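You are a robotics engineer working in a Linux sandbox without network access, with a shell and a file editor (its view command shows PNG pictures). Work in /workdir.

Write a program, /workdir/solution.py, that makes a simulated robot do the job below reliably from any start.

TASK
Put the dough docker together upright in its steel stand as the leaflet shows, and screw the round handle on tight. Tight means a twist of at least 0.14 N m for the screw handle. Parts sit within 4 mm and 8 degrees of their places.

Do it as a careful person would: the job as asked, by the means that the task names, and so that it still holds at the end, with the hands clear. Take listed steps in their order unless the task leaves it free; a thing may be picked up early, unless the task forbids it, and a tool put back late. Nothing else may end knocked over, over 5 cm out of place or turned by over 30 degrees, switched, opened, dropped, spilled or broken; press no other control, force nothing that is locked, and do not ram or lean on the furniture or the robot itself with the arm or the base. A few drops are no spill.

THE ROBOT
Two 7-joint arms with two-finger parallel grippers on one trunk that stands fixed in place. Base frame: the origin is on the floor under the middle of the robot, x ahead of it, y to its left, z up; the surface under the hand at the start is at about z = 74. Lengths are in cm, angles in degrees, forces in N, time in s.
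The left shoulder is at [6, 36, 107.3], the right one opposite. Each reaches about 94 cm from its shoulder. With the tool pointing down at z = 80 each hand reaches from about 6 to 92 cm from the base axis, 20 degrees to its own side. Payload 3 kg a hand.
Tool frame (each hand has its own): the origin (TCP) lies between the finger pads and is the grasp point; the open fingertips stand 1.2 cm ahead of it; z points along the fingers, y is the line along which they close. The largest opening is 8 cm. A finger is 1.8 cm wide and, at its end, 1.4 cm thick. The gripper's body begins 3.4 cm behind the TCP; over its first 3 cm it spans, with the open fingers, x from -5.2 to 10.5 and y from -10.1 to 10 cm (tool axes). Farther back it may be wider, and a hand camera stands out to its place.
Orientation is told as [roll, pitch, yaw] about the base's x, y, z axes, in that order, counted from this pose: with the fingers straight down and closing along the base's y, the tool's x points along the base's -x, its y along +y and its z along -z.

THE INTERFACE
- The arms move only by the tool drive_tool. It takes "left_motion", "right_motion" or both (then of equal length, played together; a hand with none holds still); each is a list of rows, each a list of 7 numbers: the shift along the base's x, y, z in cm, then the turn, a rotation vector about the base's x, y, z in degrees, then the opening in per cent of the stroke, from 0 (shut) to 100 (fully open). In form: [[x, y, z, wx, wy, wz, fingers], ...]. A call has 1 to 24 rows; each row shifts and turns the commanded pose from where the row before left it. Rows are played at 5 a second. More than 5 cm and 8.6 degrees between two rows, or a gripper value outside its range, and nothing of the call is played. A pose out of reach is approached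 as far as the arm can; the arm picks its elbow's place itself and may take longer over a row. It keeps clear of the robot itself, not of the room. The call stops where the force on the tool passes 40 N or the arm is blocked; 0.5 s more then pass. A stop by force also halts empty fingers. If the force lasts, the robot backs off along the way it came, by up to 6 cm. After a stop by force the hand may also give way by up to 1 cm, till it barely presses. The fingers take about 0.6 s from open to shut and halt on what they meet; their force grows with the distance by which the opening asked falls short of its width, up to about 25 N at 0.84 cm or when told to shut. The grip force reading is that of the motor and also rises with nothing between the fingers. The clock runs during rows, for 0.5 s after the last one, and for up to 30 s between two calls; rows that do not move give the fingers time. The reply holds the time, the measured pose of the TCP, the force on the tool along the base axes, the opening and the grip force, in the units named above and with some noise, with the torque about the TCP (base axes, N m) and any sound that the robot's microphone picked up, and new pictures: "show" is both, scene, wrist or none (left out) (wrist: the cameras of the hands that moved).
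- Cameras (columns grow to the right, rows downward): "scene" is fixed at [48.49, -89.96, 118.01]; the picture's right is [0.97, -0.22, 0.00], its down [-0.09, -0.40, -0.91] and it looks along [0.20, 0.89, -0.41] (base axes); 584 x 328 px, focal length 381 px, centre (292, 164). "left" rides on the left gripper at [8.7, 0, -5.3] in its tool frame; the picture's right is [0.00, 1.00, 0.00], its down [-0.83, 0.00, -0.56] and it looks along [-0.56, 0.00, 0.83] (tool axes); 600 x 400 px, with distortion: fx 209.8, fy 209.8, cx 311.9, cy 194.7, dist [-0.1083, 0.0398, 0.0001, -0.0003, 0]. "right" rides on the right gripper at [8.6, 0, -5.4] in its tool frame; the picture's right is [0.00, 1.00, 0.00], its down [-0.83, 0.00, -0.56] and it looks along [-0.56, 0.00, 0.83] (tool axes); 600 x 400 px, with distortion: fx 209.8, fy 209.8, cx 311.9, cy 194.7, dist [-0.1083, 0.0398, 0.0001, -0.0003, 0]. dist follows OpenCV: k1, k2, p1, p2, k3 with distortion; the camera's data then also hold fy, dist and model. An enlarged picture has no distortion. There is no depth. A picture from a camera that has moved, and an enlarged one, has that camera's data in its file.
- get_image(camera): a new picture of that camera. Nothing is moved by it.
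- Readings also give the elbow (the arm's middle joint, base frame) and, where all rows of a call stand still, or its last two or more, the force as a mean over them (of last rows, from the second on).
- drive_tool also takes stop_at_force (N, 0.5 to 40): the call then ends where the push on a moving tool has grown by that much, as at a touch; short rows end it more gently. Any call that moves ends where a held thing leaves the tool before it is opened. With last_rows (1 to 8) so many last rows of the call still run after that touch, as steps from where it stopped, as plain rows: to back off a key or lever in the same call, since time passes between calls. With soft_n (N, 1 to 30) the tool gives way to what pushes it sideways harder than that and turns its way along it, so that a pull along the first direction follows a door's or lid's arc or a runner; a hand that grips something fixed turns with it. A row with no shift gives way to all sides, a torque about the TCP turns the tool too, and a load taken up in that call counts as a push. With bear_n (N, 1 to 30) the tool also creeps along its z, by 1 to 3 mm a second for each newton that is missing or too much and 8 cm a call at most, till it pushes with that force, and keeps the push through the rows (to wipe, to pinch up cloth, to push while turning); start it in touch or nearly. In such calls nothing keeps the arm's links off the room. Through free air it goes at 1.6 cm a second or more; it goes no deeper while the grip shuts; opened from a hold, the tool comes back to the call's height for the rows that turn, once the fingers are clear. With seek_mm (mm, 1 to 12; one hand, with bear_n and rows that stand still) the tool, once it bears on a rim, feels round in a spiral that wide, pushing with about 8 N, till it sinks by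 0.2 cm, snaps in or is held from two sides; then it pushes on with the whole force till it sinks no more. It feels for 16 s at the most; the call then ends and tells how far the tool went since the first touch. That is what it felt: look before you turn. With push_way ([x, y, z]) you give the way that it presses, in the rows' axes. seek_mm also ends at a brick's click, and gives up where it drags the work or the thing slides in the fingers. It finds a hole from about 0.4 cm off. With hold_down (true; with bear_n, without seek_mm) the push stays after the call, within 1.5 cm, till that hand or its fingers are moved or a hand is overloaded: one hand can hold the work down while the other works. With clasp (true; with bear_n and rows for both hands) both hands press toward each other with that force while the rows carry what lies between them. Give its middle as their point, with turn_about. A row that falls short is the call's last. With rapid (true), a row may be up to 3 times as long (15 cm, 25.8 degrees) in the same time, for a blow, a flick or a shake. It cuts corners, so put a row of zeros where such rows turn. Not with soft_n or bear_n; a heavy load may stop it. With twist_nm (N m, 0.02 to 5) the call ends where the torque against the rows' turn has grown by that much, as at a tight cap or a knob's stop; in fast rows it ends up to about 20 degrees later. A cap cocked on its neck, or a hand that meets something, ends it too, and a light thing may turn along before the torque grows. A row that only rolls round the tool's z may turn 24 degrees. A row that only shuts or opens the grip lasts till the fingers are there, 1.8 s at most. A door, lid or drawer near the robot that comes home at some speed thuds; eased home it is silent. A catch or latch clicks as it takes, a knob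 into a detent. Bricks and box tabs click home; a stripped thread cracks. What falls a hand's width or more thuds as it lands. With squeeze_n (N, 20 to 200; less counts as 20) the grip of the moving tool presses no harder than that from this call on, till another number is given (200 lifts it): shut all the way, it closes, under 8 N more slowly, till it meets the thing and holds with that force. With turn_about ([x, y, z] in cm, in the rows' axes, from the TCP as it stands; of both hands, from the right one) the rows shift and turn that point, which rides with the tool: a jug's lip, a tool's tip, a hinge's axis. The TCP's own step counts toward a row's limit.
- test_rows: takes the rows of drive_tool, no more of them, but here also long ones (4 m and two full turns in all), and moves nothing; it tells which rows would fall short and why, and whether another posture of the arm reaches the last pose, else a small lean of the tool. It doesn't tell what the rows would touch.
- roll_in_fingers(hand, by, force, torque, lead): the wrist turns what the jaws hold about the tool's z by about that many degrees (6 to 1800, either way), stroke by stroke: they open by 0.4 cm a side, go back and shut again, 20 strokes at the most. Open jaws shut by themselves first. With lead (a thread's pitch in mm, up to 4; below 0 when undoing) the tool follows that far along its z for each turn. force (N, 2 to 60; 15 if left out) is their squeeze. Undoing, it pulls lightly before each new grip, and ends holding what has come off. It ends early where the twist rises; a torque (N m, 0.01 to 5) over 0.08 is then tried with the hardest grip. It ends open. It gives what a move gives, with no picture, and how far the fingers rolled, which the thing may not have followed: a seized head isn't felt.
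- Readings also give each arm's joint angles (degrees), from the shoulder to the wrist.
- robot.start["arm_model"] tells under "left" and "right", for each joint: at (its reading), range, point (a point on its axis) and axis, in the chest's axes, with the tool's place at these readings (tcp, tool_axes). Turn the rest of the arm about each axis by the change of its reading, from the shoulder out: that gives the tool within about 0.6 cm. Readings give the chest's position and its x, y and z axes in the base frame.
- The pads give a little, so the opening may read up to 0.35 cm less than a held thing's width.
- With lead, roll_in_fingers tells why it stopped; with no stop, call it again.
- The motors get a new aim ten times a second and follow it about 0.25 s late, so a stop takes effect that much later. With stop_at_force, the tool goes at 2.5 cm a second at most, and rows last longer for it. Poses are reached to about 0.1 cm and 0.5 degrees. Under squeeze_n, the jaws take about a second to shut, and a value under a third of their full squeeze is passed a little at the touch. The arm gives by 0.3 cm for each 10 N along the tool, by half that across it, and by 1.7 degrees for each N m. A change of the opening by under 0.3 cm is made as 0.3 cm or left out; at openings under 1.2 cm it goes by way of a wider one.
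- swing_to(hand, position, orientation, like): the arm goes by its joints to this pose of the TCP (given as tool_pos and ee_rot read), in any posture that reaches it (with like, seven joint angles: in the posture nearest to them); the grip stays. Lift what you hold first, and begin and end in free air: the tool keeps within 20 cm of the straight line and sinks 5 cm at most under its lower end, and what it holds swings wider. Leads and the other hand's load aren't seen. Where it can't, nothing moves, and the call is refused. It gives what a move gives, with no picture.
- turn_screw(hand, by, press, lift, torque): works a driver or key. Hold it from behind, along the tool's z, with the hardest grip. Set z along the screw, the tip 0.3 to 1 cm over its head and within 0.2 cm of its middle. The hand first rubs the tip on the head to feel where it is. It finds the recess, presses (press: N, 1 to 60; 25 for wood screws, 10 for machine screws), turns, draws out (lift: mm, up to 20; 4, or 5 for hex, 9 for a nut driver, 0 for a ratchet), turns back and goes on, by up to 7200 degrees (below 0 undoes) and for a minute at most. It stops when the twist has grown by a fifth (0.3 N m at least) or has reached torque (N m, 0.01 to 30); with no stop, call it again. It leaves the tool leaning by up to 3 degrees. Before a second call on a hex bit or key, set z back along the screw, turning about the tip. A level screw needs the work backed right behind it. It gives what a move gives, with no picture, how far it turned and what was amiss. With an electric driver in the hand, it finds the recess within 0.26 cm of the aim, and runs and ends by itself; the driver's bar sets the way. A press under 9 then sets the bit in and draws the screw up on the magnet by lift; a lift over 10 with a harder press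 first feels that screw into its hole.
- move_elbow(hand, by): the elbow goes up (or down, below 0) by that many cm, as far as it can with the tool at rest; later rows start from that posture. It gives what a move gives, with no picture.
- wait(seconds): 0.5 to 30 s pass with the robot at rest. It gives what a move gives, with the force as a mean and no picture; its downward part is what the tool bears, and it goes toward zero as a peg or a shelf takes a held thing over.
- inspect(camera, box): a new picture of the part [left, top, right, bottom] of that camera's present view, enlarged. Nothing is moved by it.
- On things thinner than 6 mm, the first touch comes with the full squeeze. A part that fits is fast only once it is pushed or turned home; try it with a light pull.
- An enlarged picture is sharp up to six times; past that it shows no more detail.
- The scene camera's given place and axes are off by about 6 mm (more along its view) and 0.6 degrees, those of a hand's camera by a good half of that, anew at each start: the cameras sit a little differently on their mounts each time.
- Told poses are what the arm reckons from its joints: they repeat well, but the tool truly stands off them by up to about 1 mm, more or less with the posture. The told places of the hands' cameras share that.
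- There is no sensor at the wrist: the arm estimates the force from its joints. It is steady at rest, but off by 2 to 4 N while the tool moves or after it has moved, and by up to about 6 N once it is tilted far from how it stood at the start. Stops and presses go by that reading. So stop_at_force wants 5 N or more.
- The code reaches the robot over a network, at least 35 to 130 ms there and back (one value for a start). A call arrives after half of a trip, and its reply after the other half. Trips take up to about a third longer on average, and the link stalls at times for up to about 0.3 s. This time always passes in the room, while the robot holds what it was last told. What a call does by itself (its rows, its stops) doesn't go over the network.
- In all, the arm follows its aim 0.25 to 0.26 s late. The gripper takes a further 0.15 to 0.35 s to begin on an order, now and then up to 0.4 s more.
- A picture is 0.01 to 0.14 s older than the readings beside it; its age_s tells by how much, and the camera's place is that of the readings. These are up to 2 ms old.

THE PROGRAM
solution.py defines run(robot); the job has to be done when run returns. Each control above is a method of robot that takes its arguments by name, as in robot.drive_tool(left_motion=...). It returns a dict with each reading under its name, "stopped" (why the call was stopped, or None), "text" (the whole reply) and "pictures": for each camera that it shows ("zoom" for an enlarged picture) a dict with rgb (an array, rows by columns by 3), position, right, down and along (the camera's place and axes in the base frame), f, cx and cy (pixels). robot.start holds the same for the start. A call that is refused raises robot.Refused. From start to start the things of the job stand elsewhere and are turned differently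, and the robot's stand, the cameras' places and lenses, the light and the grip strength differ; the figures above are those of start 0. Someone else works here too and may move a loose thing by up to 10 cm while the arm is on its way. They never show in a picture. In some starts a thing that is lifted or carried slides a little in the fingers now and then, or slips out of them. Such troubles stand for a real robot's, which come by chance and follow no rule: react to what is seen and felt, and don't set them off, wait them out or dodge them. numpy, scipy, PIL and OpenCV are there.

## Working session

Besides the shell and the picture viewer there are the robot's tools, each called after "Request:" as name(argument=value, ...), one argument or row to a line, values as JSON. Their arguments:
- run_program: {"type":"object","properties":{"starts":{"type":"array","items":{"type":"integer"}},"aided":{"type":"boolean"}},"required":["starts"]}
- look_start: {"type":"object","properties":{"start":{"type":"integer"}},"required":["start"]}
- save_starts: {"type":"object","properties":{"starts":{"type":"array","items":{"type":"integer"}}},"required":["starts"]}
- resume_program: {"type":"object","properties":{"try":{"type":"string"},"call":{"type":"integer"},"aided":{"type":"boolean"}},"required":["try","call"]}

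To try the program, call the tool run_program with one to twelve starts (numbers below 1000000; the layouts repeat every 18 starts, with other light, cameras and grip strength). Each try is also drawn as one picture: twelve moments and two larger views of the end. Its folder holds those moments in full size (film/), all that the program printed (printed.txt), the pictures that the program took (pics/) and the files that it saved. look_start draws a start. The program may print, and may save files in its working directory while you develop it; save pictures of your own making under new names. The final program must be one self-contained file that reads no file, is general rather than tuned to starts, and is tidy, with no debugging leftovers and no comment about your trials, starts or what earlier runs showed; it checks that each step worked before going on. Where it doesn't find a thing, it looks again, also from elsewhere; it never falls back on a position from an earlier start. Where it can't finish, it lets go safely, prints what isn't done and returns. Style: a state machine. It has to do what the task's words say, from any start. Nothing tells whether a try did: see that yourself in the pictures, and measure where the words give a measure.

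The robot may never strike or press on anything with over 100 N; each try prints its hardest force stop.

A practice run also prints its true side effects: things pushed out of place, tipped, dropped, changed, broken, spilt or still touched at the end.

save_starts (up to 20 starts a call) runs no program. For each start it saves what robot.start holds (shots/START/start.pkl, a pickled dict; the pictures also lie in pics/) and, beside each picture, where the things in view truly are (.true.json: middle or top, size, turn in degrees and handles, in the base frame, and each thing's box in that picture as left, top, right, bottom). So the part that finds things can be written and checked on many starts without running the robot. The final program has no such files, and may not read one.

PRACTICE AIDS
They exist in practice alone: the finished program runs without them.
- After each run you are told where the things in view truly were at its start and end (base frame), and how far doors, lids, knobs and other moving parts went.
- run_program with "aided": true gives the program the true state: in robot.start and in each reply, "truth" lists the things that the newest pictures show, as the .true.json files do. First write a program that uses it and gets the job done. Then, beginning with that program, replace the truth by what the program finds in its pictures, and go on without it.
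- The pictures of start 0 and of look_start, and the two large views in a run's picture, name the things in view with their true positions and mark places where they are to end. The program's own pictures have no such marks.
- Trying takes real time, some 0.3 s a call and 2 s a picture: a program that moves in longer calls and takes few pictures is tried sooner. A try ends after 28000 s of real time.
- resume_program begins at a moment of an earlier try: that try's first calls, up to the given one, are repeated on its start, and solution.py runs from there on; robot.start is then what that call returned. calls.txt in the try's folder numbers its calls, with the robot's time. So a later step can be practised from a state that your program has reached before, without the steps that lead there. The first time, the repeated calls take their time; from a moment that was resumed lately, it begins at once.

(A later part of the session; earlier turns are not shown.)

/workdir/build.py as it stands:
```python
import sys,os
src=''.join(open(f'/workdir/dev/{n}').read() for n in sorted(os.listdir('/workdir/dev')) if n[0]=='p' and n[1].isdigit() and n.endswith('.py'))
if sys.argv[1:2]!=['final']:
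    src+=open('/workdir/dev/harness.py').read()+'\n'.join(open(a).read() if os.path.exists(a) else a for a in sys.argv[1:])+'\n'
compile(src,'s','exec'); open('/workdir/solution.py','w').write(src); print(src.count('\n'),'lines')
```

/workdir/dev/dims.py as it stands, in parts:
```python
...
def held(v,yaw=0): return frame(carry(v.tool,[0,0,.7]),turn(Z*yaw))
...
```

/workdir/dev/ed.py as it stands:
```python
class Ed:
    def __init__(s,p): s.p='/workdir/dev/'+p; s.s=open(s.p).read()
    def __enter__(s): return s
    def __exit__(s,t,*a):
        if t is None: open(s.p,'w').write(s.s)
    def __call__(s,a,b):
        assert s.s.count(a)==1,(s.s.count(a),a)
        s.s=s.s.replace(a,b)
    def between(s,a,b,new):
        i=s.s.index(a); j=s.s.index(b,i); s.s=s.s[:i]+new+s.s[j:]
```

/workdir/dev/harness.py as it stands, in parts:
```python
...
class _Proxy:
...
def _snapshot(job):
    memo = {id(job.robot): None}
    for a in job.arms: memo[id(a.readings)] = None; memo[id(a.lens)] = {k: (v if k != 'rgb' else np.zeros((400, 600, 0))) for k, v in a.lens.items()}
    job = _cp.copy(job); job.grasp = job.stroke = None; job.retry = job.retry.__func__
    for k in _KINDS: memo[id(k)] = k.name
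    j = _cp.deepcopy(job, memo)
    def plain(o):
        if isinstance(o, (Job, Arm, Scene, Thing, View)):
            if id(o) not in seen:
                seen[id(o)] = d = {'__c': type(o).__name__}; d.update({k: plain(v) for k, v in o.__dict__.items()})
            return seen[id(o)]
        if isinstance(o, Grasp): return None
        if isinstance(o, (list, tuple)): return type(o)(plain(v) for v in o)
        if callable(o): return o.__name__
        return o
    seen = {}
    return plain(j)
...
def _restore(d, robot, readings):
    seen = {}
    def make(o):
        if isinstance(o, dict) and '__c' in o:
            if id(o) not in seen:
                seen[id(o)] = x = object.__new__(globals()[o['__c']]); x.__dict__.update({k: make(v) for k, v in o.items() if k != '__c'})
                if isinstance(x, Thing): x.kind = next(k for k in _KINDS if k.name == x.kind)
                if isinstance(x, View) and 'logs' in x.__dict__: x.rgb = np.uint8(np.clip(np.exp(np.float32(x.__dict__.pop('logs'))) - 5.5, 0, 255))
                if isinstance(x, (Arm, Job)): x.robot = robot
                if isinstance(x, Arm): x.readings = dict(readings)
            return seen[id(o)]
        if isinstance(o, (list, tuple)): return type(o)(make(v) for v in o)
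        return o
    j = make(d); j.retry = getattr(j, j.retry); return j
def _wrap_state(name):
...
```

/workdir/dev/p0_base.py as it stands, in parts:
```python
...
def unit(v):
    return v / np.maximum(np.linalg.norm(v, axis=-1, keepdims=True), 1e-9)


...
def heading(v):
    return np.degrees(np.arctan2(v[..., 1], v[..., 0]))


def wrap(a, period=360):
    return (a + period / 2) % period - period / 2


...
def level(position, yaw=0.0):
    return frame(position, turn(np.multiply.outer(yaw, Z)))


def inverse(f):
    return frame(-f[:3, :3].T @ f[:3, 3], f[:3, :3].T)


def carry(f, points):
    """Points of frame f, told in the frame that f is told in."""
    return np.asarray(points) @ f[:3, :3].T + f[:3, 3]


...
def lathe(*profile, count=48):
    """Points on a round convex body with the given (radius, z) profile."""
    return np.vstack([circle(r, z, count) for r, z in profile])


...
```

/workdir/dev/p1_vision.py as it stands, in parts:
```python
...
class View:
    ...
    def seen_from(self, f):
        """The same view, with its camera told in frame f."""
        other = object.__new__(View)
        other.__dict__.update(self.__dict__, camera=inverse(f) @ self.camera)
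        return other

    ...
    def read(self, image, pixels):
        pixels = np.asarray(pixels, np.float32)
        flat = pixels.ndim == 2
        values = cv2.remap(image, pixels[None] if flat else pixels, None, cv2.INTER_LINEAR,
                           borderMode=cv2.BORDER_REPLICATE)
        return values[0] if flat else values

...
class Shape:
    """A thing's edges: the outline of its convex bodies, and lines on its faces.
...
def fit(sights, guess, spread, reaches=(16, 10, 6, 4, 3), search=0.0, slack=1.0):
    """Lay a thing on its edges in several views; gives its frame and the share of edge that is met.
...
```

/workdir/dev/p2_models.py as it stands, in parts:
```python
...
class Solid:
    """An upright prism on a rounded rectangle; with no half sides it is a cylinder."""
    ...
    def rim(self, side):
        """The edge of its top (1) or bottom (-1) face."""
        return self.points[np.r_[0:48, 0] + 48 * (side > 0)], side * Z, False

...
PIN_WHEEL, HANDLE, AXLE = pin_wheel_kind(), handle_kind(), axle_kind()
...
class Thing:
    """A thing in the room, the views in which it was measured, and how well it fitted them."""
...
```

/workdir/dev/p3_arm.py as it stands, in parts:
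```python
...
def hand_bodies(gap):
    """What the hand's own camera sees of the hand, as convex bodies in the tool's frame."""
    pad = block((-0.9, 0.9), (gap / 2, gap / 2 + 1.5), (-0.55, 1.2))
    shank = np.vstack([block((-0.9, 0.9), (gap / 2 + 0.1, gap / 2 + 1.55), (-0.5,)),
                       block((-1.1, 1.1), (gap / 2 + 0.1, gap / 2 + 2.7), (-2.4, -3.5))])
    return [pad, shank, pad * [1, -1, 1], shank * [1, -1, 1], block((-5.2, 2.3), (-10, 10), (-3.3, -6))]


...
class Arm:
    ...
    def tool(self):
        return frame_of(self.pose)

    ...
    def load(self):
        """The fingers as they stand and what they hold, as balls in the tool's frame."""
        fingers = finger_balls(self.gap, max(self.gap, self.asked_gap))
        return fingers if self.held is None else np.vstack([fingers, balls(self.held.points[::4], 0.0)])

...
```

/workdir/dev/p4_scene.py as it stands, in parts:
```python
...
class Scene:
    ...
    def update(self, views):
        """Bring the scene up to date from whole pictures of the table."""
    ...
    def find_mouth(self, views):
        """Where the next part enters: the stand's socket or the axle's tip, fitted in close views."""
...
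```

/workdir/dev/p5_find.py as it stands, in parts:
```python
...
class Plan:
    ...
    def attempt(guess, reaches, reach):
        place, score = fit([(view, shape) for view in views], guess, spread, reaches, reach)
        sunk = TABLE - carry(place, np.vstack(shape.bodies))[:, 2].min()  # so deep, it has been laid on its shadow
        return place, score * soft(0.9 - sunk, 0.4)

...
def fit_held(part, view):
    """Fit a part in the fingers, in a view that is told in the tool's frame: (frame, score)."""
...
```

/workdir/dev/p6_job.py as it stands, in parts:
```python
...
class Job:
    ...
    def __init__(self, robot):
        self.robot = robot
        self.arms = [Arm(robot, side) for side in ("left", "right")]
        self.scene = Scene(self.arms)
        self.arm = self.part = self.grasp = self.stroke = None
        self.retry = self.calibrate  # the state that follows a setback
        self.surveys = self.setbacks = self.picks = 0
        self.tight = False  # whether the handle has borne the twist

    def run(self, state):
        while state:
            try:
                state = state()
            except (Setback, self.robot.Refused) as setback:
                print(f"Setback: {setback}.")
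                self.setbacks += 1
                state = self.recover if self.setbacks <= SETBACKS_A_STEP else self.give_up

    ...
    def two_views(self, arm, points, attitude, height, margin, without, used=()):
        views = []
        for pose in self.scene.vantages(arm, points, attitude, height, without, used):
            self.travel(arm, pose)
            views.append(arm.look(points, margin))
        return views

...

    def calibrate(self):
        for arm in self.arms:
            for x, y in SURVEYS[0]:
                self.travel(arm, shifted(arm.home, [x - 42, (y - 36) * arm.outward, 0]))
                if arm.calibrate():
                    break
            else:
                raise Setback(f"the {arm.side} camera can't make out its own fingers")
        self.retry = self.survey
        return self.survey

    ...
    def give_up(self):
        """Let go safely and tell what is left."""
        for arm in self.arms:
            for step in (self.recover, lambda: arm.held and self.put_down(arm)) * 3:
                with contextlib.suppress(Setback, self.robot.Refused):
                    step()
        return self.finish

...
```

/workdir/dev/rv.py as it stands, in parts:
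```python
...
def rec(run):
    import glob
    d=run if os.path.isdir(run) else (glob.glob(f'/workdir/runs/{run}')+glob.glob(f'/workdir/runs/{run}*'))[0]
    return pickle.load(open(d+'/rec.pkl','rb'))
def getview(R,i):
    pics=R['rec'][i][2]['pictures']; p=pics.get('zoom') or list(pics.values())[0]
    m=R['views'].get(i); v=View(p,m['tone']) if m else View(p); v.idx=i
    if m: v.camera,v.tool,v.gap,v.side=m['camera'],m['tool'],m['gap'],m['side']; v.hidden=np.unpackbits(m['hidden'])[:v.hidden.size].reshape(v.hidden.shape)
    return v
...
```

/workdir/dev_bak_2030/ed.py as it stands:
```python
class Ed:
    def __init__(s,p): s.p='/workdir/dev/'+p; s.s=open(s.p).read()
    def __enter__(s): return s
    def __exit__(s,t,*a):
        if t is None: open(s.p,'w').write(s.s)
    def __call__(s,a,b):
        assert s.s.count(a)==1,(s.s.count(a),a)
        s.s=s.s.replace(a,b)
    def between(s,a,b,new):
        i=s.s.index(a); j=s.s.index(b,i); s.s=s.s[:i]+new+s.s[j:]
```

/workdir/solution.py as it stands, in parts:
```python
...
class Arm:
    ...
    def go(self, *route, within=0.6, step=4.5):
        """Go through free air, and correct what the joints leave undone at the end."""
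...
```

View /tmp/m.png

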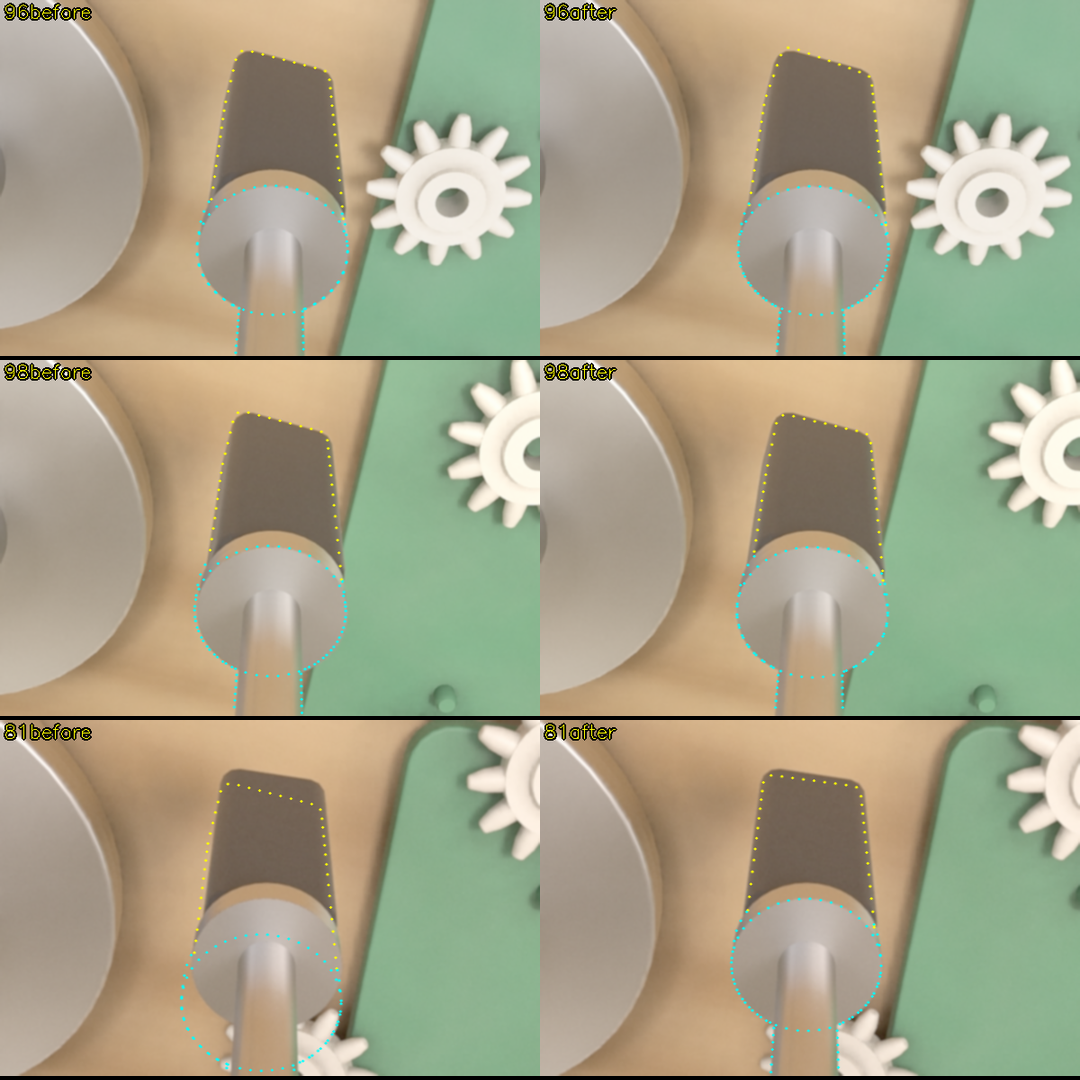

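```bash
cd /workdir && export OMP_NUM_THREADS=1 OPENBLAS_NUM_THREADS=1 && grep "axle \[" runs/030_start86/log.txt | grep "fit#\|inhand" | cut -c1-170 | head -24; cat dev/t24.py
```

```text
[35 t33]   fit#0 axle [32, 34] [ 73.82 -21.03  94.8 ] axis [-0.  0.  1.] tilt 0.1 yaw 4.7 score 0.72 (0.1s)
[84 t95]   fit#13 axle [32, 34, 83] [ 73.83 -21.04  94.8 ] axis [-0. -0.  1.] tilt 0.1 yaw 4.7 score 0.73 (0.0s)
[93 t103]   inhand#14 axle [92] [ 0.19  0.02 -2.58] moved [0.13 0.02 0.1 ] [ 0.08 -0.98 -2.05] scores [0.8  0.8  0.13 0.17 0.81 0.6 ] gap 0.97
[101 t112]   fit#16 axle [98, 100] [69.9  -3.54 94.26] axis [ 0.02 -0.    1.  ] tilt 1.0 yaw -0.2 score 0.14 (0.0s)
[105 t115]   fit#17 axle [102, 104] [69.6  -3.4  94.56] axis [0. 0. 1.] tilt 0.3 yaw -0.2 score 0.20 (0.0s)
[138 t153]   fit#18 axle [135, 137] [ 73.32 -22.66  95.08] axis [ 0.04 -0.01  1.  ] tilt 2.6 yaw 5.1 score 0.11 (0.0s)
[142 t156]   fit#19 axle [139, 141] [ 73.94 -21.23  94.3 ] axis [ 0.03 -0.03  1.  ] tilt 2.5 yaw 5.1 score 0.12 (0.0s)
[148 t165]   fit#20 axle [144, 147] [86.13  0.03 77.82] axis [ 1.   -0.05  0.03] tilt 88.3 yaw 86.6 score 0.60 (0.5s)
[148 t165]   fit#21 axle [144, 147] [85.03  0.06 77.87] axis [ 1.   -0.05  0.02] tilt 89.0 yaw 86.2 score 0.67 (0.5s)
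[158 t175]   fit#22 axle [150, 152, 154, 157] [85.04  0.18 78.34] axis [ 1.   -0.05  0.06] tilt 86.3 yaw 86.4 score 0.60 (0.2s)
[158 t175]   fit#23 axle [150, 152, 154, 157] [85.05  0.17 78.52] axis [ 1.   -0.05  0.07] tilt 86.1 yaw 86.4 score 0.58 (0.0s)
[162 t195]   fit#24 axle [150, 152, 154, 157, 161] [85.14  0.13 78.54] axis [ 1.   -0.05  0.07] tilt 86.0 yaw 86.3 score 0.57 (0.0s)
[170 t207]   inhand#25 axle [169] [ 8.67 -0.01  1.7 ] moved [-0.12 -0.   -0.07] [-0.06  0.14  0.42] scores [0.53 0.53 0.2  0.3  0.61 0.17] gap 0.94
[181 t221]   fit#26 axle [177, 180] [45.38 -4.34 76.14] axis [-0.7  -0.71  0.05] tilt 87.2 yaw -50.8 score 0.67 (0.5s)
[191 t231]   fit#27 axle [183, 185, 187, 190] [45.11 -4.64 76.05] axis [-0.7  -0.71  0.05] tilt 86.9 yaw -45.1 score 0.58 (0.3s)
[191 t231]   fit#28 axle [183, 185, 187, 190] [45.15 -4.5  76.3 ] axis [-0.71 -0.7   0.08] tilt 85.3 yaw -46.2 score 0.49 (0.0s)
[194 t238]   fit#29 axle [183, 185, 187, 190, 193] [45.37 -4.26 76.87] axis [-0.72 -0.69  0.11] tilt 84.0 yaw -47.0 score 0.27 (0.0s)
[220 t268]   fit#30 axle [217, 219] [ 73.33 -22.7   95.08] axis [-0.01 -0.01  1.  ] tilt 0.6 yaw 4.8 score 0.11 (0.0s)
[224 t271]   fit#31 axle [221, 223] [ 73.9  -21.24  94.4 ] axis [ 0.03 -0.05  1.  ] tilt 3.2 yaw 4.8 score 0.10 (0.0s)
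[230 t280]   fit#32 axle [226, 229] [45.32 -4.39 76.14] axis [-0.7  -0.72  0.04] tilt 87.7 yaw -44.0 score 0.67 (0.5s)
[230 t280]   fit#33 axle [226, 229] [45.26 -4.77 75.75] axis [-0.7  -0.71  0.05] tilt 87.2 yaw -44.3 score 0.71 (0.6s)
[230 t280]   fit#34 axle [226, 229] [45.65 -4.2  75.96] axis [-0.7  -0.71  0.06] tilt 86.4 yaw -44.7 score 0.68 (0.1s)
[240 t291]   fit#35 axle [232, 234, 236, 239] [45.16 -4.59 76.01] axis [-0.7  -0.71  0.06] tilt 86.6 yaw -45.3 score 0.54 (0.3s)
[240 t291]   fit#36 axle [232, 234, 236, 239] [45.2  -4.38 76.41] axis [-0.71 -0.69  0.1 ] tilt 84.4 yaw -46.8 score 0.32 (0.0s)
exec(open('/workdir/dev/rv.py').read().split("if __name__")[0])
S=pickle.load(open('/tmp/t23.pkl','rb')); rng=np.random.default_rng(0)
for V,T in S:
    out=[]
    for k in range(3):
        a=Thing(AXLE,frame(rng.normal(0,.08,3))@T@level((0,0,0),rng.uniform(0,180)))
        p,s=fit_turned_axle(a,V); out.append(f'{wrap(heading(p[:,0])-heading(T[:,0]),180):.0f}:{s:.2f}')
    print(len(V),out)
```

```bash
cd /workdir && export OMP_NUM_THREADS=1 OPENBLAS_NUM_THREADS=1 && python3 dev/rv.py 030_start86 2 0.9 f22 f27 && python3 - <<'EOF'
from PIL import Image
im=Image.open('/tmp/m.png'); print(im.size)
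EOF
```

```text
(1080, 1440)
```

View /tmp/m.png

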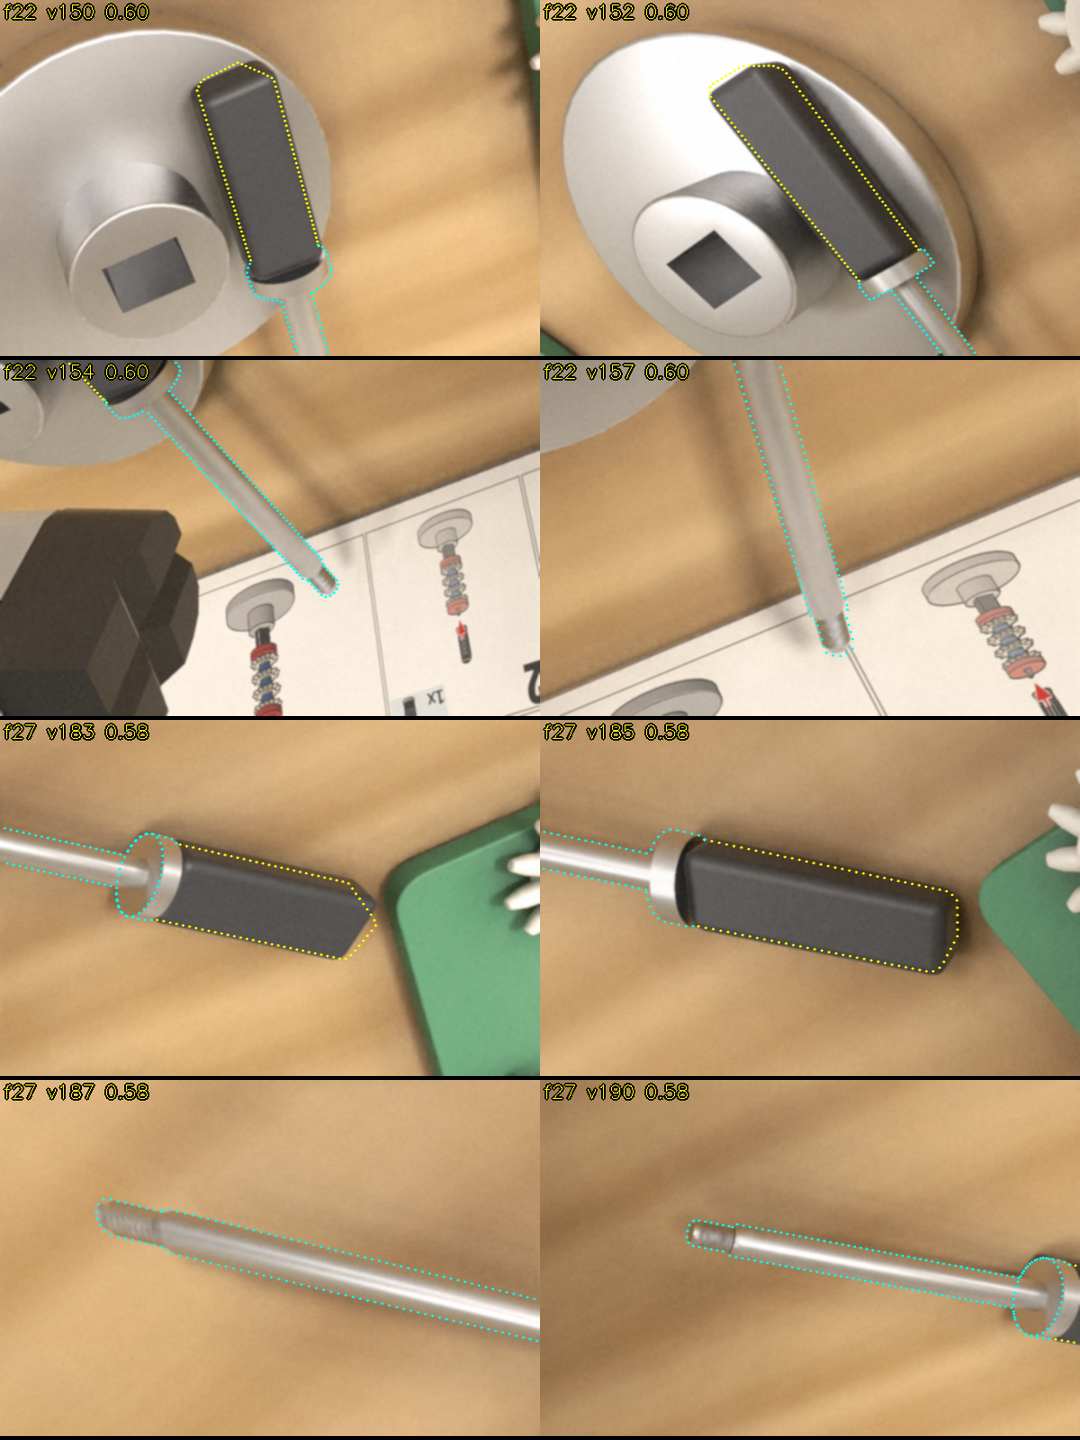

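```bash
cd /workdir && export OMP_NUM_THREADS=1 OPENBLAS_NUM_THREADS=1 && ls -la /tmp/t23.pkl; cat > dev/t29.py <<'EOF'
import sys; sys.argv=sys.argv[:1]
exec(open('/workdir/dev/rv.py').read())
import glob
D=[]
for run in sorted(glob.glob('/workdir/runs/031_*')+glob.glob('/workdir/runs/028_*')+glob.glob('/workdir/runs/030_*')+glob.glob('/workdir/runs/02[4-6]_*')):
    try: R=rec(run)
    except Exception: continue
    for k,f in enumerate(R['fits']):
        if f[0]=='axle' and len(f)==5:
            i=f[1][0]; tr=[t for t in R['rec'][i][2].get('truth',[]) if 'axle'==t['name'].split()[-1]]
            if tr and f[4][2,2]>0.9 and abs(wrap(tr[0]['yaw']+90-heading(f[4][:,0]),180))<25:
                v=getview(R,i); v.rgb=np.array(v.rgb); D.append((run[-11:],v.__dict__,f[4],tr[0]))
    del R
pickle.dump(D,open('/tmp/t29.pkl','wb')); print(len(D))
EOF
python3 dev/t29.py
cat > dev/t30.py <<'EOF'
import sys; sys.argv=sys.argv[:1]
exec(open('/workdir/dev/rv.py').read())
D=[]
for n,d,b,t in pickle.load(open('/tmp/t29.pkl','rb')):
    v=object.__new__(View); v.__dict__.update(d); D.append((n,v,b,t))
def shape(hx,hy,r,low=-19.6):
    collar, thread = Solid(1.3, -12.6, -12), lathe((0.4, -1.4), (0.4, -0.1), (0.3, 0))
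    rod = Solid(0.5, -12, -1.4).points
    grip=np.vstack([Solid(max(r*np.cos(a),0.01), low+r-r*np.sin(a), -12.6, half=(hx-r,hy-r)).points for a in np.radians((0,45,90))])
    return Shape("black", [grip], [collar.rim(1)], plain=[collar.points, rod, thread])
def test(sh,verbose=False):
    AXLE.shape=sh; E=[];S=[];P=[]
    for n,v,b,t in D:
        sv=v.seen_from(v.tool)
        p,s=fit_held(Thing(AXLE,inverse(v.tool)@b),sv); p=v.tool@p
        E.append(wrap(heading(p[:,0])-t['yaw']-90,180)); S.append(s); P.append(carry(p,Z*-9.8)-t['centre'])
        if verbose: print(n,f"{wrap(heading(b[:,0])-t['yaw']-90,180):.1f} -> {E[-1]:.1f} score {s:.2f}",P[-1])
    E=np.array(E); return f'yaw mean {E.mean():.1f} sd {E.std():.1f} max {np.abs(E).max():.1f} score {np.mean(S):.3f} pos {np.median(P,0)}'
if __name__=='__main__':
    print('now',test(AXLE.shape))
    for hx,hy,r in ((0.9,1.2,0.3),(0.9,1.2,0.2),(0.9,1.2,0.4),(0.85,1.15,0.25),(0.85,1.2,0.25),(0.8,1.2,0.2),(0.8,1.2,0.3),(0.8,1.1,0.2),(0.9,1.15,0.3),(0.85,1.15,0.15)):
        print(hx,hy,r,test(shape(hx,hy,r)),flush=True)
EOF
time python3 dev/t30.py
```

```text
-rw-r--r-- 1 agent agent 17119649 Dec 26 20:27 /tmp/t23.pkl
61
now yaw mean -5.3 sd 5.1 max 16.1 score 0.793 pos [ 0.017  0.034 -0.045]
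0.9 1.2 0.3 yaw mean -3.0 sd 8.7 max 20.8 score 0.730 pos [ 0.035  0.051 -0.127]
0.9 1.2 0.2 yaw mean -3.0 sd 9.8 max 22.7 score 0.684 pos [ 0.034  0.05  -0.144]
0.9 1.2 0.4 yaw mean -3.1 sd 7.1 max 19.0 score 0.795 pos [ 0.039  0.051 -0.111]
0.85 1.15 0.25 yaw mean -4.1 sd 6.2 max 17.5 score 0.810 pos [ 0.029  0.047 -0.082]
0.85 1.2 0.25 yaw mean -2.6 sd 8.4 max 21.0 score 0.732 pos [ 0.036  0.052 -0.118]
0.8 1.2 0.2 yaw mean -2.1 sd 8.1 max 19.4 score 0.732 pos [ 0.034  0.051 -0.11 ]
0.8 1.2 0.3 yaw mean -2.3 sd 6.2 max 15.7 score 0.777 pos [ 0.037  0.046 -0.08 ]
0.8 1.1 0.2 yaw mean -6.3 sd 5.1 max 17.4 score 0.759 pos [ 0.012  0.034 -0.015]
0.9 1.15 0.3 yaw mean -4.5 sd 6.6 max 19.1 score 0.808 pos [ 0.029  0.048 -0.096]
0.85 1.15 0.15 yaw mean -4.0 sd 7.7 max 20.4 score 0.768 pos [ 0.035  0.051 -0.113]
real	1m9.275s
user	1m11.438s
sys	0m1.078s
```

```bash
cd /workdir && export OMP_NUM_THREADS=1 OPENBLAS_NUM_THREADS=1 && cat > dev/t31.py <<'EOF'
exec(open('/workdir/dev/t30.py').read().split("if __name__")[0])
print(test(AXLE.shape,True))
EOF
python3 dev/t31.py | awk '{print $1,$2,$3,$4,$6}' | paste - - - 
```

```text
024_start18 -4.7 -> -4.5 0.83	024_start19 9.0 -> 4.0 0.86	024_start19 -0.2 -> 1.0 0.74
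024_start21 -14.6 -> -9.6 0.77	024_start21 -17.8 -> -11.9 0.74	024_start21 -19.0 -> -14.0 0.68
024_start21 -19.0 -> -14.4 0.74	024_start21 -20.1 -> -14.2 0.69	024_start21 -17.1 -> -11.6 0.76
024_start21 -18.7 -> -14.8 0.65	024_start21 -18.8 -> -14.6 0.76	024_start21 -19.0 -> -16.1 0.67
024_start21 -16.0 -> -11.6 0.76	024_start21 -18.1 -> -14.5 0.64	024_start21 -19.4 -> -14.8 0.77
024_start21 -19.0 -> -15.2 0.64	024_start24 -0.6 -> -4.6 0.84	024_start24 -1.2 -> -1.0 0.82
024_start26 -0.8 -> -4.3 0.80	024_start28 -1.5 -> -3.9 0.83	024_start28 0.5 -> -2.3 0.78
024_start30 7.7 -> 5.2 0.79	026_start19 -9.1 -> -4.5 0.81	026_start21 0.3 -> -0.3 0.84
026_start22 2.2 -> 0.6 0.76	026_start22 -9.3 -> -2.3 0.83	026_start23 -0.9 -> -3.1 0.83
026_start25 -0.5 -> -4.9 0.84	026_start29 -0.4 -> -5.1 0.81	026_start29 1.4 -> -3.2 0.89
026_start31 -7.3 -> -1.7 0.79	028_start70 -0.2 -> -3.7 0.80	028_start71 -0.6 -> -0.7 0.83
028_start72 -0.7 -> -5.2 0.85	028_start73 -0.3 -> -4.4 0.81	028_start75 -0.5 -> -4.3 0.83
028_start76 0.0 -> -4.6 0.81	028_start77 -0.9 -> -4.1 0.82	028_start78 -0.2 -> -4.8 0.83
028_start79 -0.6 -> -4.1 0.79	028_start80 -0.6 -> -3.6 0.80	028_start81 -6.7 -> -3.0 0.76
030_start82 -0.6 -> -3.2 0.83	030_start83 -0.8 -> -4.8 0.83	030_start84 -1.3 -> -2.3 0.81
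030_start85 -1.0 -> -1.5 0.84	030_start86 -0.3 -> -5.0 0.79	030_start86 -16.4 -> -15.4 0.71
030_start87 -1.3 -> -5.7 0.82	030_start88 -0.3 -> -4.2 0.77	030_start89 -0.3 -> -0.7 0.84
031_start90 1.2 -> -2.9 0.82	031_start91 0.3 -> -2.9 0.81	031_start92 0.7 -> -0.3 0.83
031_start93 0.5 -> -4.4 0.83	031_start94 0.8 -> -4.3 0.81	031_start95 0.5 -> -3.0 0.84
031_start96 0.1 -> -5.6 0.84	031_start96 -3.8 -> -4.7 0.82	031_start97 1.6 -> -2.0 0.80
031_start98 0.7 -> 2.6 0.82	yaw mean -5.3 sd max	
```

```bash
cd /workdir && export OMP_NUM_THREADS=1 OPENBLAS_NUM_THREADS=1 && cat > dev/t31.py <<'EOF'
exec(open('/workdir/dev/t30.py').read().split("if __name__")[0])
ALL=D; D=[d for d in ALL if abs(wrap(heading(d[2][:,0])-d[3]['yaw']-90,180))<10]
for hx,hy,r in ((0.9,1.2,0.3),(0.9,1.2,0.4),(0.85,1.15,0.25),(0.9,1.15,0.3),(0.8,1.2,0.3),(0.87,1.17,0.3)):
    print(hx,hy,r,test(shape(hx,hy,r)),flush=True)
D=ALL
AXLE.shape=shape(0.85,1.15,0.25)
F=[]
for n,v,b,t in D:
    sv=v.seen_from(v.tool); p,s=fit_held(Thing(AXLE,inverse(v.tool)@b),sv); F.append((sv,p))
for hx,hy,r,z in ((0.6,0.9,0.15,-19.55),(0.6,0.9,0.1,-19.58),(0.6,0.9,0.2,-19.5)):
    rim=Solid(r,z,0,half=(hx,hy)).rim(-1)[0][::-1]
    END=Shape('black',lines=[(rim,unit(rim-np.sign(rim)*[hx,hy,0]-Z*z),True)])
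    E=[];S=[]
    for (sv,p),(n,v,b,t) in zip(F,D):
        res=[fit([(sv,END)],p@level((0,0,0),a),(0.01,0.01,0.01,0.01,0.01,10),search=0.15,slack=1) for a in (-20,-10,0,10,20)]
        q,s=max(res,key=lambda r:r[1]); E.append(wrap(heading((v.tool@q)[:,0])-t['yaw']-90,180)); S.append(s)
    E=np.array(E); print(r,z,f'mean {E.mean():.1f} sd {E.std():.1f}',np.round(E).astype(int),np.round(np.percentile(S,[0,10,50]),2))
EOF
python3 dev/t31.py
```

```text
0.9 1.2 0.3 yaw mean 1.6 sd 1.9 max 4.8 score 0.758 pos [ 0.029  0.025 -0.121]
0.9 1.2 0.4 yaw mean 0.7 sd 1.2 max 4.6 score 0.828 pos [ 0.033  0.025 -0.099]
0.85 1.15 0.25 yaw mean -0.8 sd 1.4 max 5.6 score 0.845 pos [ 0.016  0.02  -0.07 ]
0.9 1.15 0.3 yaw mean -0.9 sd 1.0 max 3.5 score 0.844 pos [ 0.018  0.018 -0.083]
0.8 1.2 0.3 yaw mean 1.0 sd 1.5 max 3.8 score 0.801 pos [ 0.03   0.018 -0.075]
0.87 1.17 0.3 yaw mean -0.1 sd 0.9 max 4.1 score 0.843 pos [ 0.023  0.021 -0.085]
0.15 -19.55 mean -0.7 sd 3.4 [ -1 -18  -1   0   0   0   1   0   0   0   0   0   0   0   0   0   0   0   0  -1  -1   0  -4   0 -19   0   0   0   0  -1   0   0   0   0   0   0   0   0   0   0   0   0
   0   0  -1   0   0   0   0   0   0   0   0   0   0   0   0   0  -1   0   0] [0.   0.88 0.95]
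0.1 -19.58 mean -0.7 sd 3.4 [ -1 -18  -1   1   0   0   1   0   0   0   0   0   0   0   0   0   0   0   0  -1  -1   0  -5   0 -19   0   0   0   0  -1   0   0   0   0   0   0   0   0   0   0   0  -1
   0   0  -1   0   0  -1   0   0   0   0   0   0   0   0   0   0  -1   0   0] [0.   0.87 0.96]
0.2 -19.5 mean -0.8 sd 3.4 [ -1 -18  -1   0   0   0   0   0   0   0   0   0   0   0   0   0   0   0   0  -1  -1   0  -5   0 -19   0   0   0   0  -1   0   0   0   0   0   0   0   0   0   0   0  -1
   0   0  -1   0   0  -1   0   0   0   0   0   0   0   0   0  -1  -1   0   0] [0.   0.88 0.93]
```

```bash
cd /workdir && export OMP_NUM_THREADS=1 OPENBLAS_NUM_THREADS=1 && python3 - <<'EOF'
exec(open('/workdir/dev/ed.py').read())
with Ed('p2_models.py') as e:
    e('''    grip = np.vstack([Solid(radius, z, -12.6, half=(0.6, 0.89)).points
                      for radius, z in ((0.23, lowest + 0.25), (0.02, lowest))])
    return Shape("black", [grip], [collar.rim(1)], plain=[collar.points, rod, thread])
''','''    grip = np.vstack([Solid(radius, lowest + up, -12.6, half=(0.57, 0.87)).points
                      for radius, up in ((0.3, 0.3), (0.21, 0.09), (0.01, 0))])
    return Shape("black", [grip], [collar.rim(1)], plain=[collar.points, rod, thread])


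def grip_end_shape():
    """The edge round the end of the axle's flat grip."""
    half = (0.6, 0.9)
    edge = Solid(0.15, -19.55, 0, half=half).rim(-1)[0][::-1]
    return Shape("black", lines=[(edge, unit(edge * [1, 1, 0] - np.sign(edge) * [*half, 0]), True)])
''')
    e('''FLAT_GRIP = Shape(''','''GRIP_END = grip_end_shape()
FLAT_GRIP = Shape(''')
with Ed('p5_find.py') as e:
    e('''    if part.kind is not AXLE:
        # One view''','''    if part.kind is AXLE:
        # How it is turned about itself shows best in the slant of its end.
        turned, sure = best_fit(fit([(view.seen_from(place), GRIP_END)], level((0, 0, 0), yaw), [0.01] * 5 + [10],
                                    search=0.15) for yaw in range(-30, 31, 10))
        place = place @ turned if sure > 0.6 else place
    else:
        # One view''')
    e('''    return max((attempt(place, (8, 5, 4, 3), min(search, 0.2)) for place, _ in rough[:3]), key=lambda result: result[1])
''','''    return best_fit(attempt(place, (8, 5, 4, 3), min(search, 0.2)) for place, _ in rough[:3])
''')
with Ed('p1_vision.py') as e:
    e('''    return place, 0.5 * (np.mean(met) + np.min(met)) / (1 + (discord / 6) ** 4)
''','''    return place, 0.5 * (np.mean(met) + np.min(met)) / (1 + (discord / 6) ** 4)


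def best_fit(fits):
    return max(fits, key=lambda result: result[1])
''')
with Ed('p3_arm.py') as e:
    e('''    return max(found, key=lambda result: result[1])
''','''    return best_fit(found)
''')
with Ed('p4_scene.py') as e:
    e('''        place, score = max((fit([(view, shape) for view in views], guess, spread, search=search) for guess in guesses),
                           key=lambda result: result[1])
''','''        sights = [(view, shape) for view in views]
        place, score = best_fit(fit(sights, guess, spread, search=search) for guess in guesses)
''')
    e('''        seen &= ~np.any([np.all((near > body.min(0) - 0.3) & (near < body.max(0) + 0.3), axis=-1).any(-1)
                         for body in hand_bodies(arm.asked_gap) + (arm.held.bodies if arm.held else [])], axis=0)
''','''        hand = hand_bodies(arm.gap) + arm.held.bodies if arm.held else hand_bodies(arm.asked_gap)
        seen &= ~np.any([np.all((near > body.min(0) - 0.3) & (near < body.max(0) + 0.3), axis=-1).any(-1)
                         for body in hand], axis=0)
''')
with Ed('p6_job.py') as e:
    e('''        views = self.two_views(arm, marks, looking[3:], marks[:, 2].max() + hang + 3, 1.6, [target])
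''','''        height, used = marks[:, 2].max() + hang + 3, target.views if self.setbacks else ()
        target.views = self.two_views(arm, marks, looking[3:], height, 1.6, [target], used)
''')
    e('''        mouth = scene.find_mouth(views)
''','''        mouth = scene.find_mouth(target.views)
''')
EOF
python3 dev/t24.py; cat > dev/t31.py <<'EOF'
exec(open('/workdir/dev/t30.py').read().split("if __name__")[0])
print(test(AXLE.shape,True))
EOF
python3 dev/t31.py | awk '{print $1,$2,$3,$4,$6}' | paste - - - -
```

```text
2 ['0:0.76', '1:0.75', '0:0.75']
2 ['-4:0.69', '-4:0.69', '-4:0.69']
2 ['-4:0.54', '-4:0.54', '-4:0.54']
2 ['2:0.71', '2:0.71', '1:0.71']
2 ['-3:0.69', '-3:0.69', '-3:0.69']
4 ['2:0.60', '2:0.60', '2:0.60']
4 ['-2:0.58', '-2:0.58', '-2:0.58']
024_start18 -4.7 -> -0.8 0.85	024_start19 9.0 -> 1.3 0.81	024_start19 -0.2 -> -0.6 0.75	024_start21 -14.6 -> 0.4 0.76
024_start21 -17.8 -> 0.4 0.74	024_start21 -19.0 -> -0.2 0.64	024_start21 -19.0 -> 0.6 0.71	024_start21 -20.1 -> -0.3 0.64
024_start21 -17.1 -> 0.3 0.72	024_start21 -18.7 -> -0.1 0.65	024_start21 -18.8 -> 0.4 0.72	024_start21 -19.0 -> -0.1 0.67
024_start21 -16.0 -> 0.2 0.73	024_start21 -18.1 -> 0.2 0.62	024_start21 -19.4 -> -0.1 0.74	024_start21 -19.0 -> -0.1 0.60
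024_start24 -0.6 -> 0.3 0.88	024_start24 -1.2 -> 0.3 0.85	024_start26 -0.8 -> 0.1 0.82	024_start28 -1.5 -> -0.6 0.85
024_start28 0.5 -> -0.7 0.80	024_start30 7.7 -> 0.4 0.84	026_start19 -9.1 -> -1.2 0.77	026_start21 0.3 -> 0.0 0.80
026_start22 2.2 -> 0.7 0.82	026_start22 -9.3 -> 0.2 0.80	026_start23 -0.9 -> 0.1 0.83	026_start25 -0.5 -> 0.1 0.88
026_start29 -0.4 -> -0.2 0.89	026_start29 1.4 -> -1.2 0.86	026_start31 -7.3 -> -0.1 0.75	028_start70 -0.2 -> 0.3 0.86
028_start71 -0.6 -> 0.1 0.83	028_start72 -0.7 -> -0.1 0.91	028_start73 -0.3 -> 0.0 0.85	028_start75 -0.5 -> -0.1 0.88
028_start76 0.0 -> 0.1 0.84	028_start77 -0.9 -> 0.2 0.85	028_start78 -0.2 -> 0.1 0.87	028_start79 -0.6 -> 0.3 0.82
028_start80 -0.6 -> 0.3 0.84	028_start81 -6.7 -> -0.5 0.83	030_start82 -0.6 -> 0.3 0.86	030_start83 -0.8 -> -0.3 0.88
030_start84 -1.3 -> -0.5 0.82	030_start85 -1.0 -> -0.4 0.84	030_start86 -0.3 -> -0.1 0.86	030_start86 -16.4 -> -0.5 0.67
030_start87 -1.3 -> 0.1 0.88	030_start88 -0.3 -> 0.4 0.84	030_start89 -0.3 -> 0.2 0.81	031_start90 1.2 -> 0.1 0.87
031_start91 0.3 -> -0.2 0.83	031_start92 0.7 -> 0.3 0.83	031_start93 0.5 -> -0.1 0.87	031_start94 0.8 -> 0.0 0.88
031_start95 0.5 -> 0.3 0.88	031_start96 0.1 -> -0.5 0.88	031_start96 -3.8 -> -1.2 0.87	031_start97 1.6 -> 0.4 0.80
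031_start98 0.7 -> -0.0 0.86	yaw mean -0.0 sd max		
```

```bash
cd /workdir && for s in 90 91 92 93 94 95 96 97 98; do L=runs/031_start$s/log.txt; echo "== $s mem $(grep STATE $L | tail -1 | awk '{print $NF}') seeks $(grep -c seek_mm $L) setdowns $(grep -c 'STATE set_down' $L) extra probes: $(grep 'probe' $L | grep -v 'handle\|(0, 0)' | awk '{print $4}' | sort | uniq -c | tr '\n' ' ') | handle: $(grep 'probe handle' $L | sed 's/.*sunk //; s/ of.*//' | tr '\n' ' ') | mouth min $(grep 'mouth#' $L | awk '{print $NF}' | sort | head -2 | tr '\n' ' ')"; grep roll_in $L | sed 's/.*gap [0-9.]* | //' | cut -c1-170; done
```

```text
== 90 mem 248 seeks 0 setdowns 1 extra probes:  | handle: 0.34 0.89  | mouth min 0.17 0.17 
None ['fingers rolled: 900.0', 'strokes: 6']
None ['fingers rolled: 900.0', 'strokes: 6']
the twist at the wrist rose to the torque asked for ['fingers rolled: 275.0', 'strokes: 4', 'stopped: the twist at the wrist rose to the torque asked for']
the twist at the wrist rose to the torque asked for ['fingers rolled: 11.0', 'strokes: 2', 'stopped: the twist at the wrist rose to the torque asked for']
== 91 mem 231 seeks 3 setdowns 1 extra probes:  | handle: 0.51 0.59 0.49 1.05  | mouth min 0.50 0.59 
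None ['fingers rolled: 900.0', 'strokes: 6']
None ['fingers rolled: 900.0', 'strokes: 6']
the twist at the wrist rose to the torque asked for ['fingers rolled: 276.0', 'strokes: 4', 'stopped: the twist at the wrist rose to the torque asked for']
the twist at the wrist rose to the torque asked for ['fingers rolled: 2.0', 'strokes: 2', 'stopped: the twist at the wrist rose to the torque asked for']
== 92 mem 229 seeks 3 setdowns 1 extra probes:  | handle: 0.63 1.14  | mouth min 0.53 0.56 
None ['fingers rolled: 900.0', 'strokes: 7']
None ['fingers rolled: 900.0', 'strokes: 7']
the twist at the wrist rose to the torque asked for ['fingers rolled: 283.0', 'strokes: 4', 'stopped: the twist at the wrist rose to the torque asked for']
the twist at the wrist rose to the torque asked for ['fingers rolled: 9.0', 'strokes: 2', 'stopped: the twist at the wrist rose to the torque asked for']
== 93 mem 234 seeks 2 setdowns 0 extra probes:       3 axle  | handle: 0.49 1.03  | mouth min 0.48 0.55 
None ['fingers rolled: 900.0', 'strokes: 6']
None ['fingers rolled: 900.0', 'strokes: 6']
the twist at the wrist rose to the torque asked for ['fingers rolled: 276.0', 'strokes: 4', 'stopped: the twist at the wrist rose to the torque asked for']
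the twist at the wrist rose to the torque asked for ['fingers rolled: 9.0', 'strokes: 2', 'stopped: the twist at the wrist rose to the torque asked for']
== 94 mem 242 seeks 0 setdowns 0 extra probes:       1 axle  | handle: 0.29 0.86  | mouth min 0.56 0.59 
None ['fingers rolled: 900.0', 'strokes: 6']
None ['fingers rolled: 900.0', 'strokes: 6']
the twist at the wrist rose to the torque asked for ['fingers rolled: 276.0', 'strokes: 4', 'stopped: the twist at the wrist rose to the torque asked for']
the twist at the wrist rose to the torque asked for ['fingers rolled: 9.0', 'strokes: 2', 'stopped: the twist at the wrist rose to the torque asked for']
== 95 mem 229 seeks 0 setdowns 0 extra probes:  | handle: 0.45 1.00  | mouth min 0.52 0.61 
None ['fingers rolled: 900.0', 'strokes: 6']
None ['fingers rolled: 900.0', 'strokes: 6']
the twist at the wrist rose to the torque asked for ['fingers rolled: 269.0', 'strokes: 4', 'stopped: the twist at the wrist rose to the torque asked for']
the twist at the wrist rose to the torque asked for ['fingers rolled: 12.0', 'strokes: 2', 'stopped: the twist at the wrist rose to the torque asked for']
== 96 mem 234 seeks 1 setdowns 0 extra probes:       9 axle  | handle: 0.37 0.91  | mouth min 0.54 0.61 
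None ['fingers rolled: 900.0', 'strokes: 6']
None ['fingers rolled: 900.0', 'strokes: 6']
the twist at the wrist rose to the torque asked for ['fingers rolled: 276.0', 'strokes: 4', 'stopped: the twist at the wrist rose to the torque asked for']
the twist at the wrist rose to the torque asked for ['fingers rolled: 18.0', 'strokes: 2', 'stopped: the twist at the wrist rose to the torque asked for']
== 97 mem 250 seeks 1 setdowns 0 extra probes:  | handle: 0.34 0.88  | mouth min 0.47 0.57 
None ['fingers rolled: 900.0', 'strokes: 6']
None ['fingers rolled: 900.0', 'strokes: 6']
the twist at the wrist rose to the torque asked for ['fingers rolled: 276.0', 'strokes: 4', 'stopped: the twist at the wrist rose to the torque asked for']
the twist at the wrist rose to the torque asked for ['fingers rolled: 11.0', 'strokes: 2', 'stopped: the twist at the wrist rose to the torque asked for']
== 98 mem 242 seeks 0 setdowns 0 extra probes:  | handle: 0.41 0.95  | mouth min 0.57 0.59 
None ['fingers rolled: 900.0', 'strokes: 6']
None ['fingers rolled: 900.0', 'strokes: 6']
the twist at the wrist rose to the torque asked for ['fingers rolled: 275.0', 'strokes: 4', 'stopped: the twist at the wrist rose to the torque asked for']
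the twist at the wrist rose to the torque asked for ['fingers rolled: 2.0', 'strokes: 2', 'stopped: the twist at the wrist rose to the torque asked for']
```

```bash
cd /workdir && export OMP_NUM_THREADS=1 OPENBLAS_NUM_THREADS=1 && cat > dev/t32.py <<'EOF'
import sys; sys.argv=sys.argv[:1]
exec(open('/workdir/dev/rv.py').read())
import glob,re
for run in sorted(glob.glob('/workdir/runs/031_*')+glob.glob('/workdir/runs/028_*')+glob.glob('/workdir/runs/030_*')):
    if not os.path.exists(run+'/log.txt'): continue
    L=open(run+'/log.txt').read().split('\n')
    for k,l in enumerate(L):
        if 'seek_mm' in l and 'probe axle' not in L[k-1]:
            prev=[x for x in L[:k] if 'probe' in x][-1]; ih=[x for x in L[:k] if 'inhand' in x][-1]
            m=re.search(r'touch: (\[.*?\])(.{0,60})',l)
            print(run[-11:],l.split()[3],prev.split('probe')[1],'|',m[1] if m else l[-100:],'| inhand',re.search(r'moved (.*) scores',ih)[1],'| next:', 'FAIL' if 'SETBACK' in ''.join(L[k+1:k+3]) else 'again' if 'seek_mm' in ''.join(L[k+1:k+3]) else 'ok')
EOF
python3 dev/t32.py | cut -c1-190
```

```text
028_start75 left  pin wheel (0, 0) sunk 1.64 of 5.00 | [-0.07, 0.16, -3.74] | inhand [-0.02  0.   -0.02] [ 0.13 -0.54  0.03] | next: ok
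030_start84 right  guide wheel (0, 0) sunk 1.61 of 4.90 | [-0.01, -0.27, 0.01] | inhand [0.02 0.07 0.06] [-0.17  2.7   0.23] | next: again
030_start84 right  guide wheel (0, 0) sunk 1.61 of 4.90 | [0.06, -0.22, 0.02] | inhand [0.02 0.07 0.06] [-0.17  2.7   0.23] | next: FAIL
030_start84 right  spacer (0, 0) sunk 1.84 of 4.90 | [0.06, -0.2, -0.02] | inhand [ 0.05 -0.03  0.16] [ 0.74  0.59 -0.2 ] | next: ok
030_start85 left  pin wheel (0, 0) sunk 1.63 of 4.10 | [0.03, 0.13, -2.58] | inhand [0.03 0.01 0.08] [-3.86  2.   -0.71] | next: ok
031_start91 right  guide wheel (0, 0) sunk 1.94 of 4.90 | [-0.01, -0.21, -0.01] | inhand [0.01 0.01 0.31] [-0.01 -0.09 -0.24] | next: ok
031_start91 right  spacer (0, 0) sunk 1.85 of 4.90 | [-0.06, -0.25, 0.01] | inhand [ 0.03 -0.03  0.17] [-0.26  0.76  0.57] | next: ok
031_start91 right  guide wheel (0, 0) sunk 2.06 of 2.71 | [0.09, -0.23, 0.01] | inhand [ 0.01 -0.02  0.26] [-0.19  0.18 -0.09] | next: ok
031_start92 left  pin wheel (0, 0) sunk 1.63 of 4.05 | [-0.02, -0.21, 0.01] | inhand [-0.04  0.01  0.05] [-1.02 -2.86  1.4 ] | next: again
031_start92 left  pin wheel (0, 0) sunk 1.63 of 4.05 | [-0.04, -0.26, 0.01] | inhand [-0.04  0.01  0.05] [-1.02 -2.86  1.4 ] | next: FAIL
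031_start92 left  pin wheel (0, 0) sunk 1.67 of 4.12 | [0.08, 0.37, -2.57] | inhand [-0.02 -0.   -0.02] [-0.05 -0.15  0.15] | next: ok
031_start93 right  pin wheel (0, 0) sunk 1.71 of 4.95 | [-0.15, 0.01, -3.75] | inhand [-0.   -0.    0.08] [-0.33  0.18 -0.09] | next: ok
031_start93 right  spacer (0, 0) sunk 1.74 of 4.81 | [-0.04, -0.26, 0.01] | inhand [0.   0.02 0.  ] [-0.31  0.33  0.07] | next: ok
031_start97 left  pin wheel (0, 0) sunk 1.78 of 5.10 | [0.25, 0.05, 0.01] | inhand [0.01 0.   0.  ] [-1.4   1.82 -3.21] | next: ok
```

```bash
cd /workdir && export OMP_NUM_THREADS=1 OPENBLAS_NUM_THREADS=1 && python3 - <<'EOF'
exec(open('/workdir/dev/ed.py').read())
with Ed('p6_job.py') as e:
    e('''        self.robot = robot
        self.arms =''','''        self.troubles = (Setback, robot.Refused, ValueError)  # the last comes from a fit with nothing to go on
        self.arms =''')
    e('''            except (Setback, self.robot.Refused) as setback:''','''            except self.troubles as setback:''')
    e('''                with contextlib.suppress(Setback, self.robot.Refused):
                    step()''','''                with contextlib.suppress(*self.troubles):
                    step()''')
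    e('''            with contextlib.suppress(Setback, self.robot.Refused):
                arm.go(''','''            with contextlib.suppress(*self.troubles):
                arm.go(''')
    e('''    def calibrate(self):
        for arm''','''    def calibrate(self):
        """Find how each hand's camera sits on its mount."""
        for arm''')
s=open('/workdir/dev/harness.py').read()
s=s.replace("memo = {id(job.robot): None}","memo = {id(job.arms[0].robot): None}").replace("job.grasp = job.stroke = None;","job.grasp = job.stroke = job.troubles = None;")
s=s.replace("j = make(d); j.retry = getattr(j, j.retry); return j","j = make(d); j.troubles = (Setback, getattr(robot, 'Refused', Setback)); j.retry = getattr(j, j.retry); return j")
open('/workdir/dev/harness.py','w').write(s)
EOF
grep -n "self.robot" dev/p6_job.py; grep -n "job.robot\|j.robot\|s.robot" dev/*.py | cut -c1-120; python3 build.py final; awk 'length($0)>120{print FILENAME":"FNR": "length($0)}' solution.py; grep -n "open(\|pickle\|truth\|import " solution.py; cp solution.py final_v1.py
```

```text
dev/exlib.py:10:    def __init__(s,robot):
dev/harness.py:166:            job = Job(proxy); _D.update(job=job, rng=np.random.default_rng(int(abs(robot.start['left_
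1808 lines
6:import collections
7:import contextlib
8:import functools
9:import itertools
11:import cv2
12:import numpy as np
13:from scipy import ndimage
14:from scipy.spatial.transform import Rotation
```

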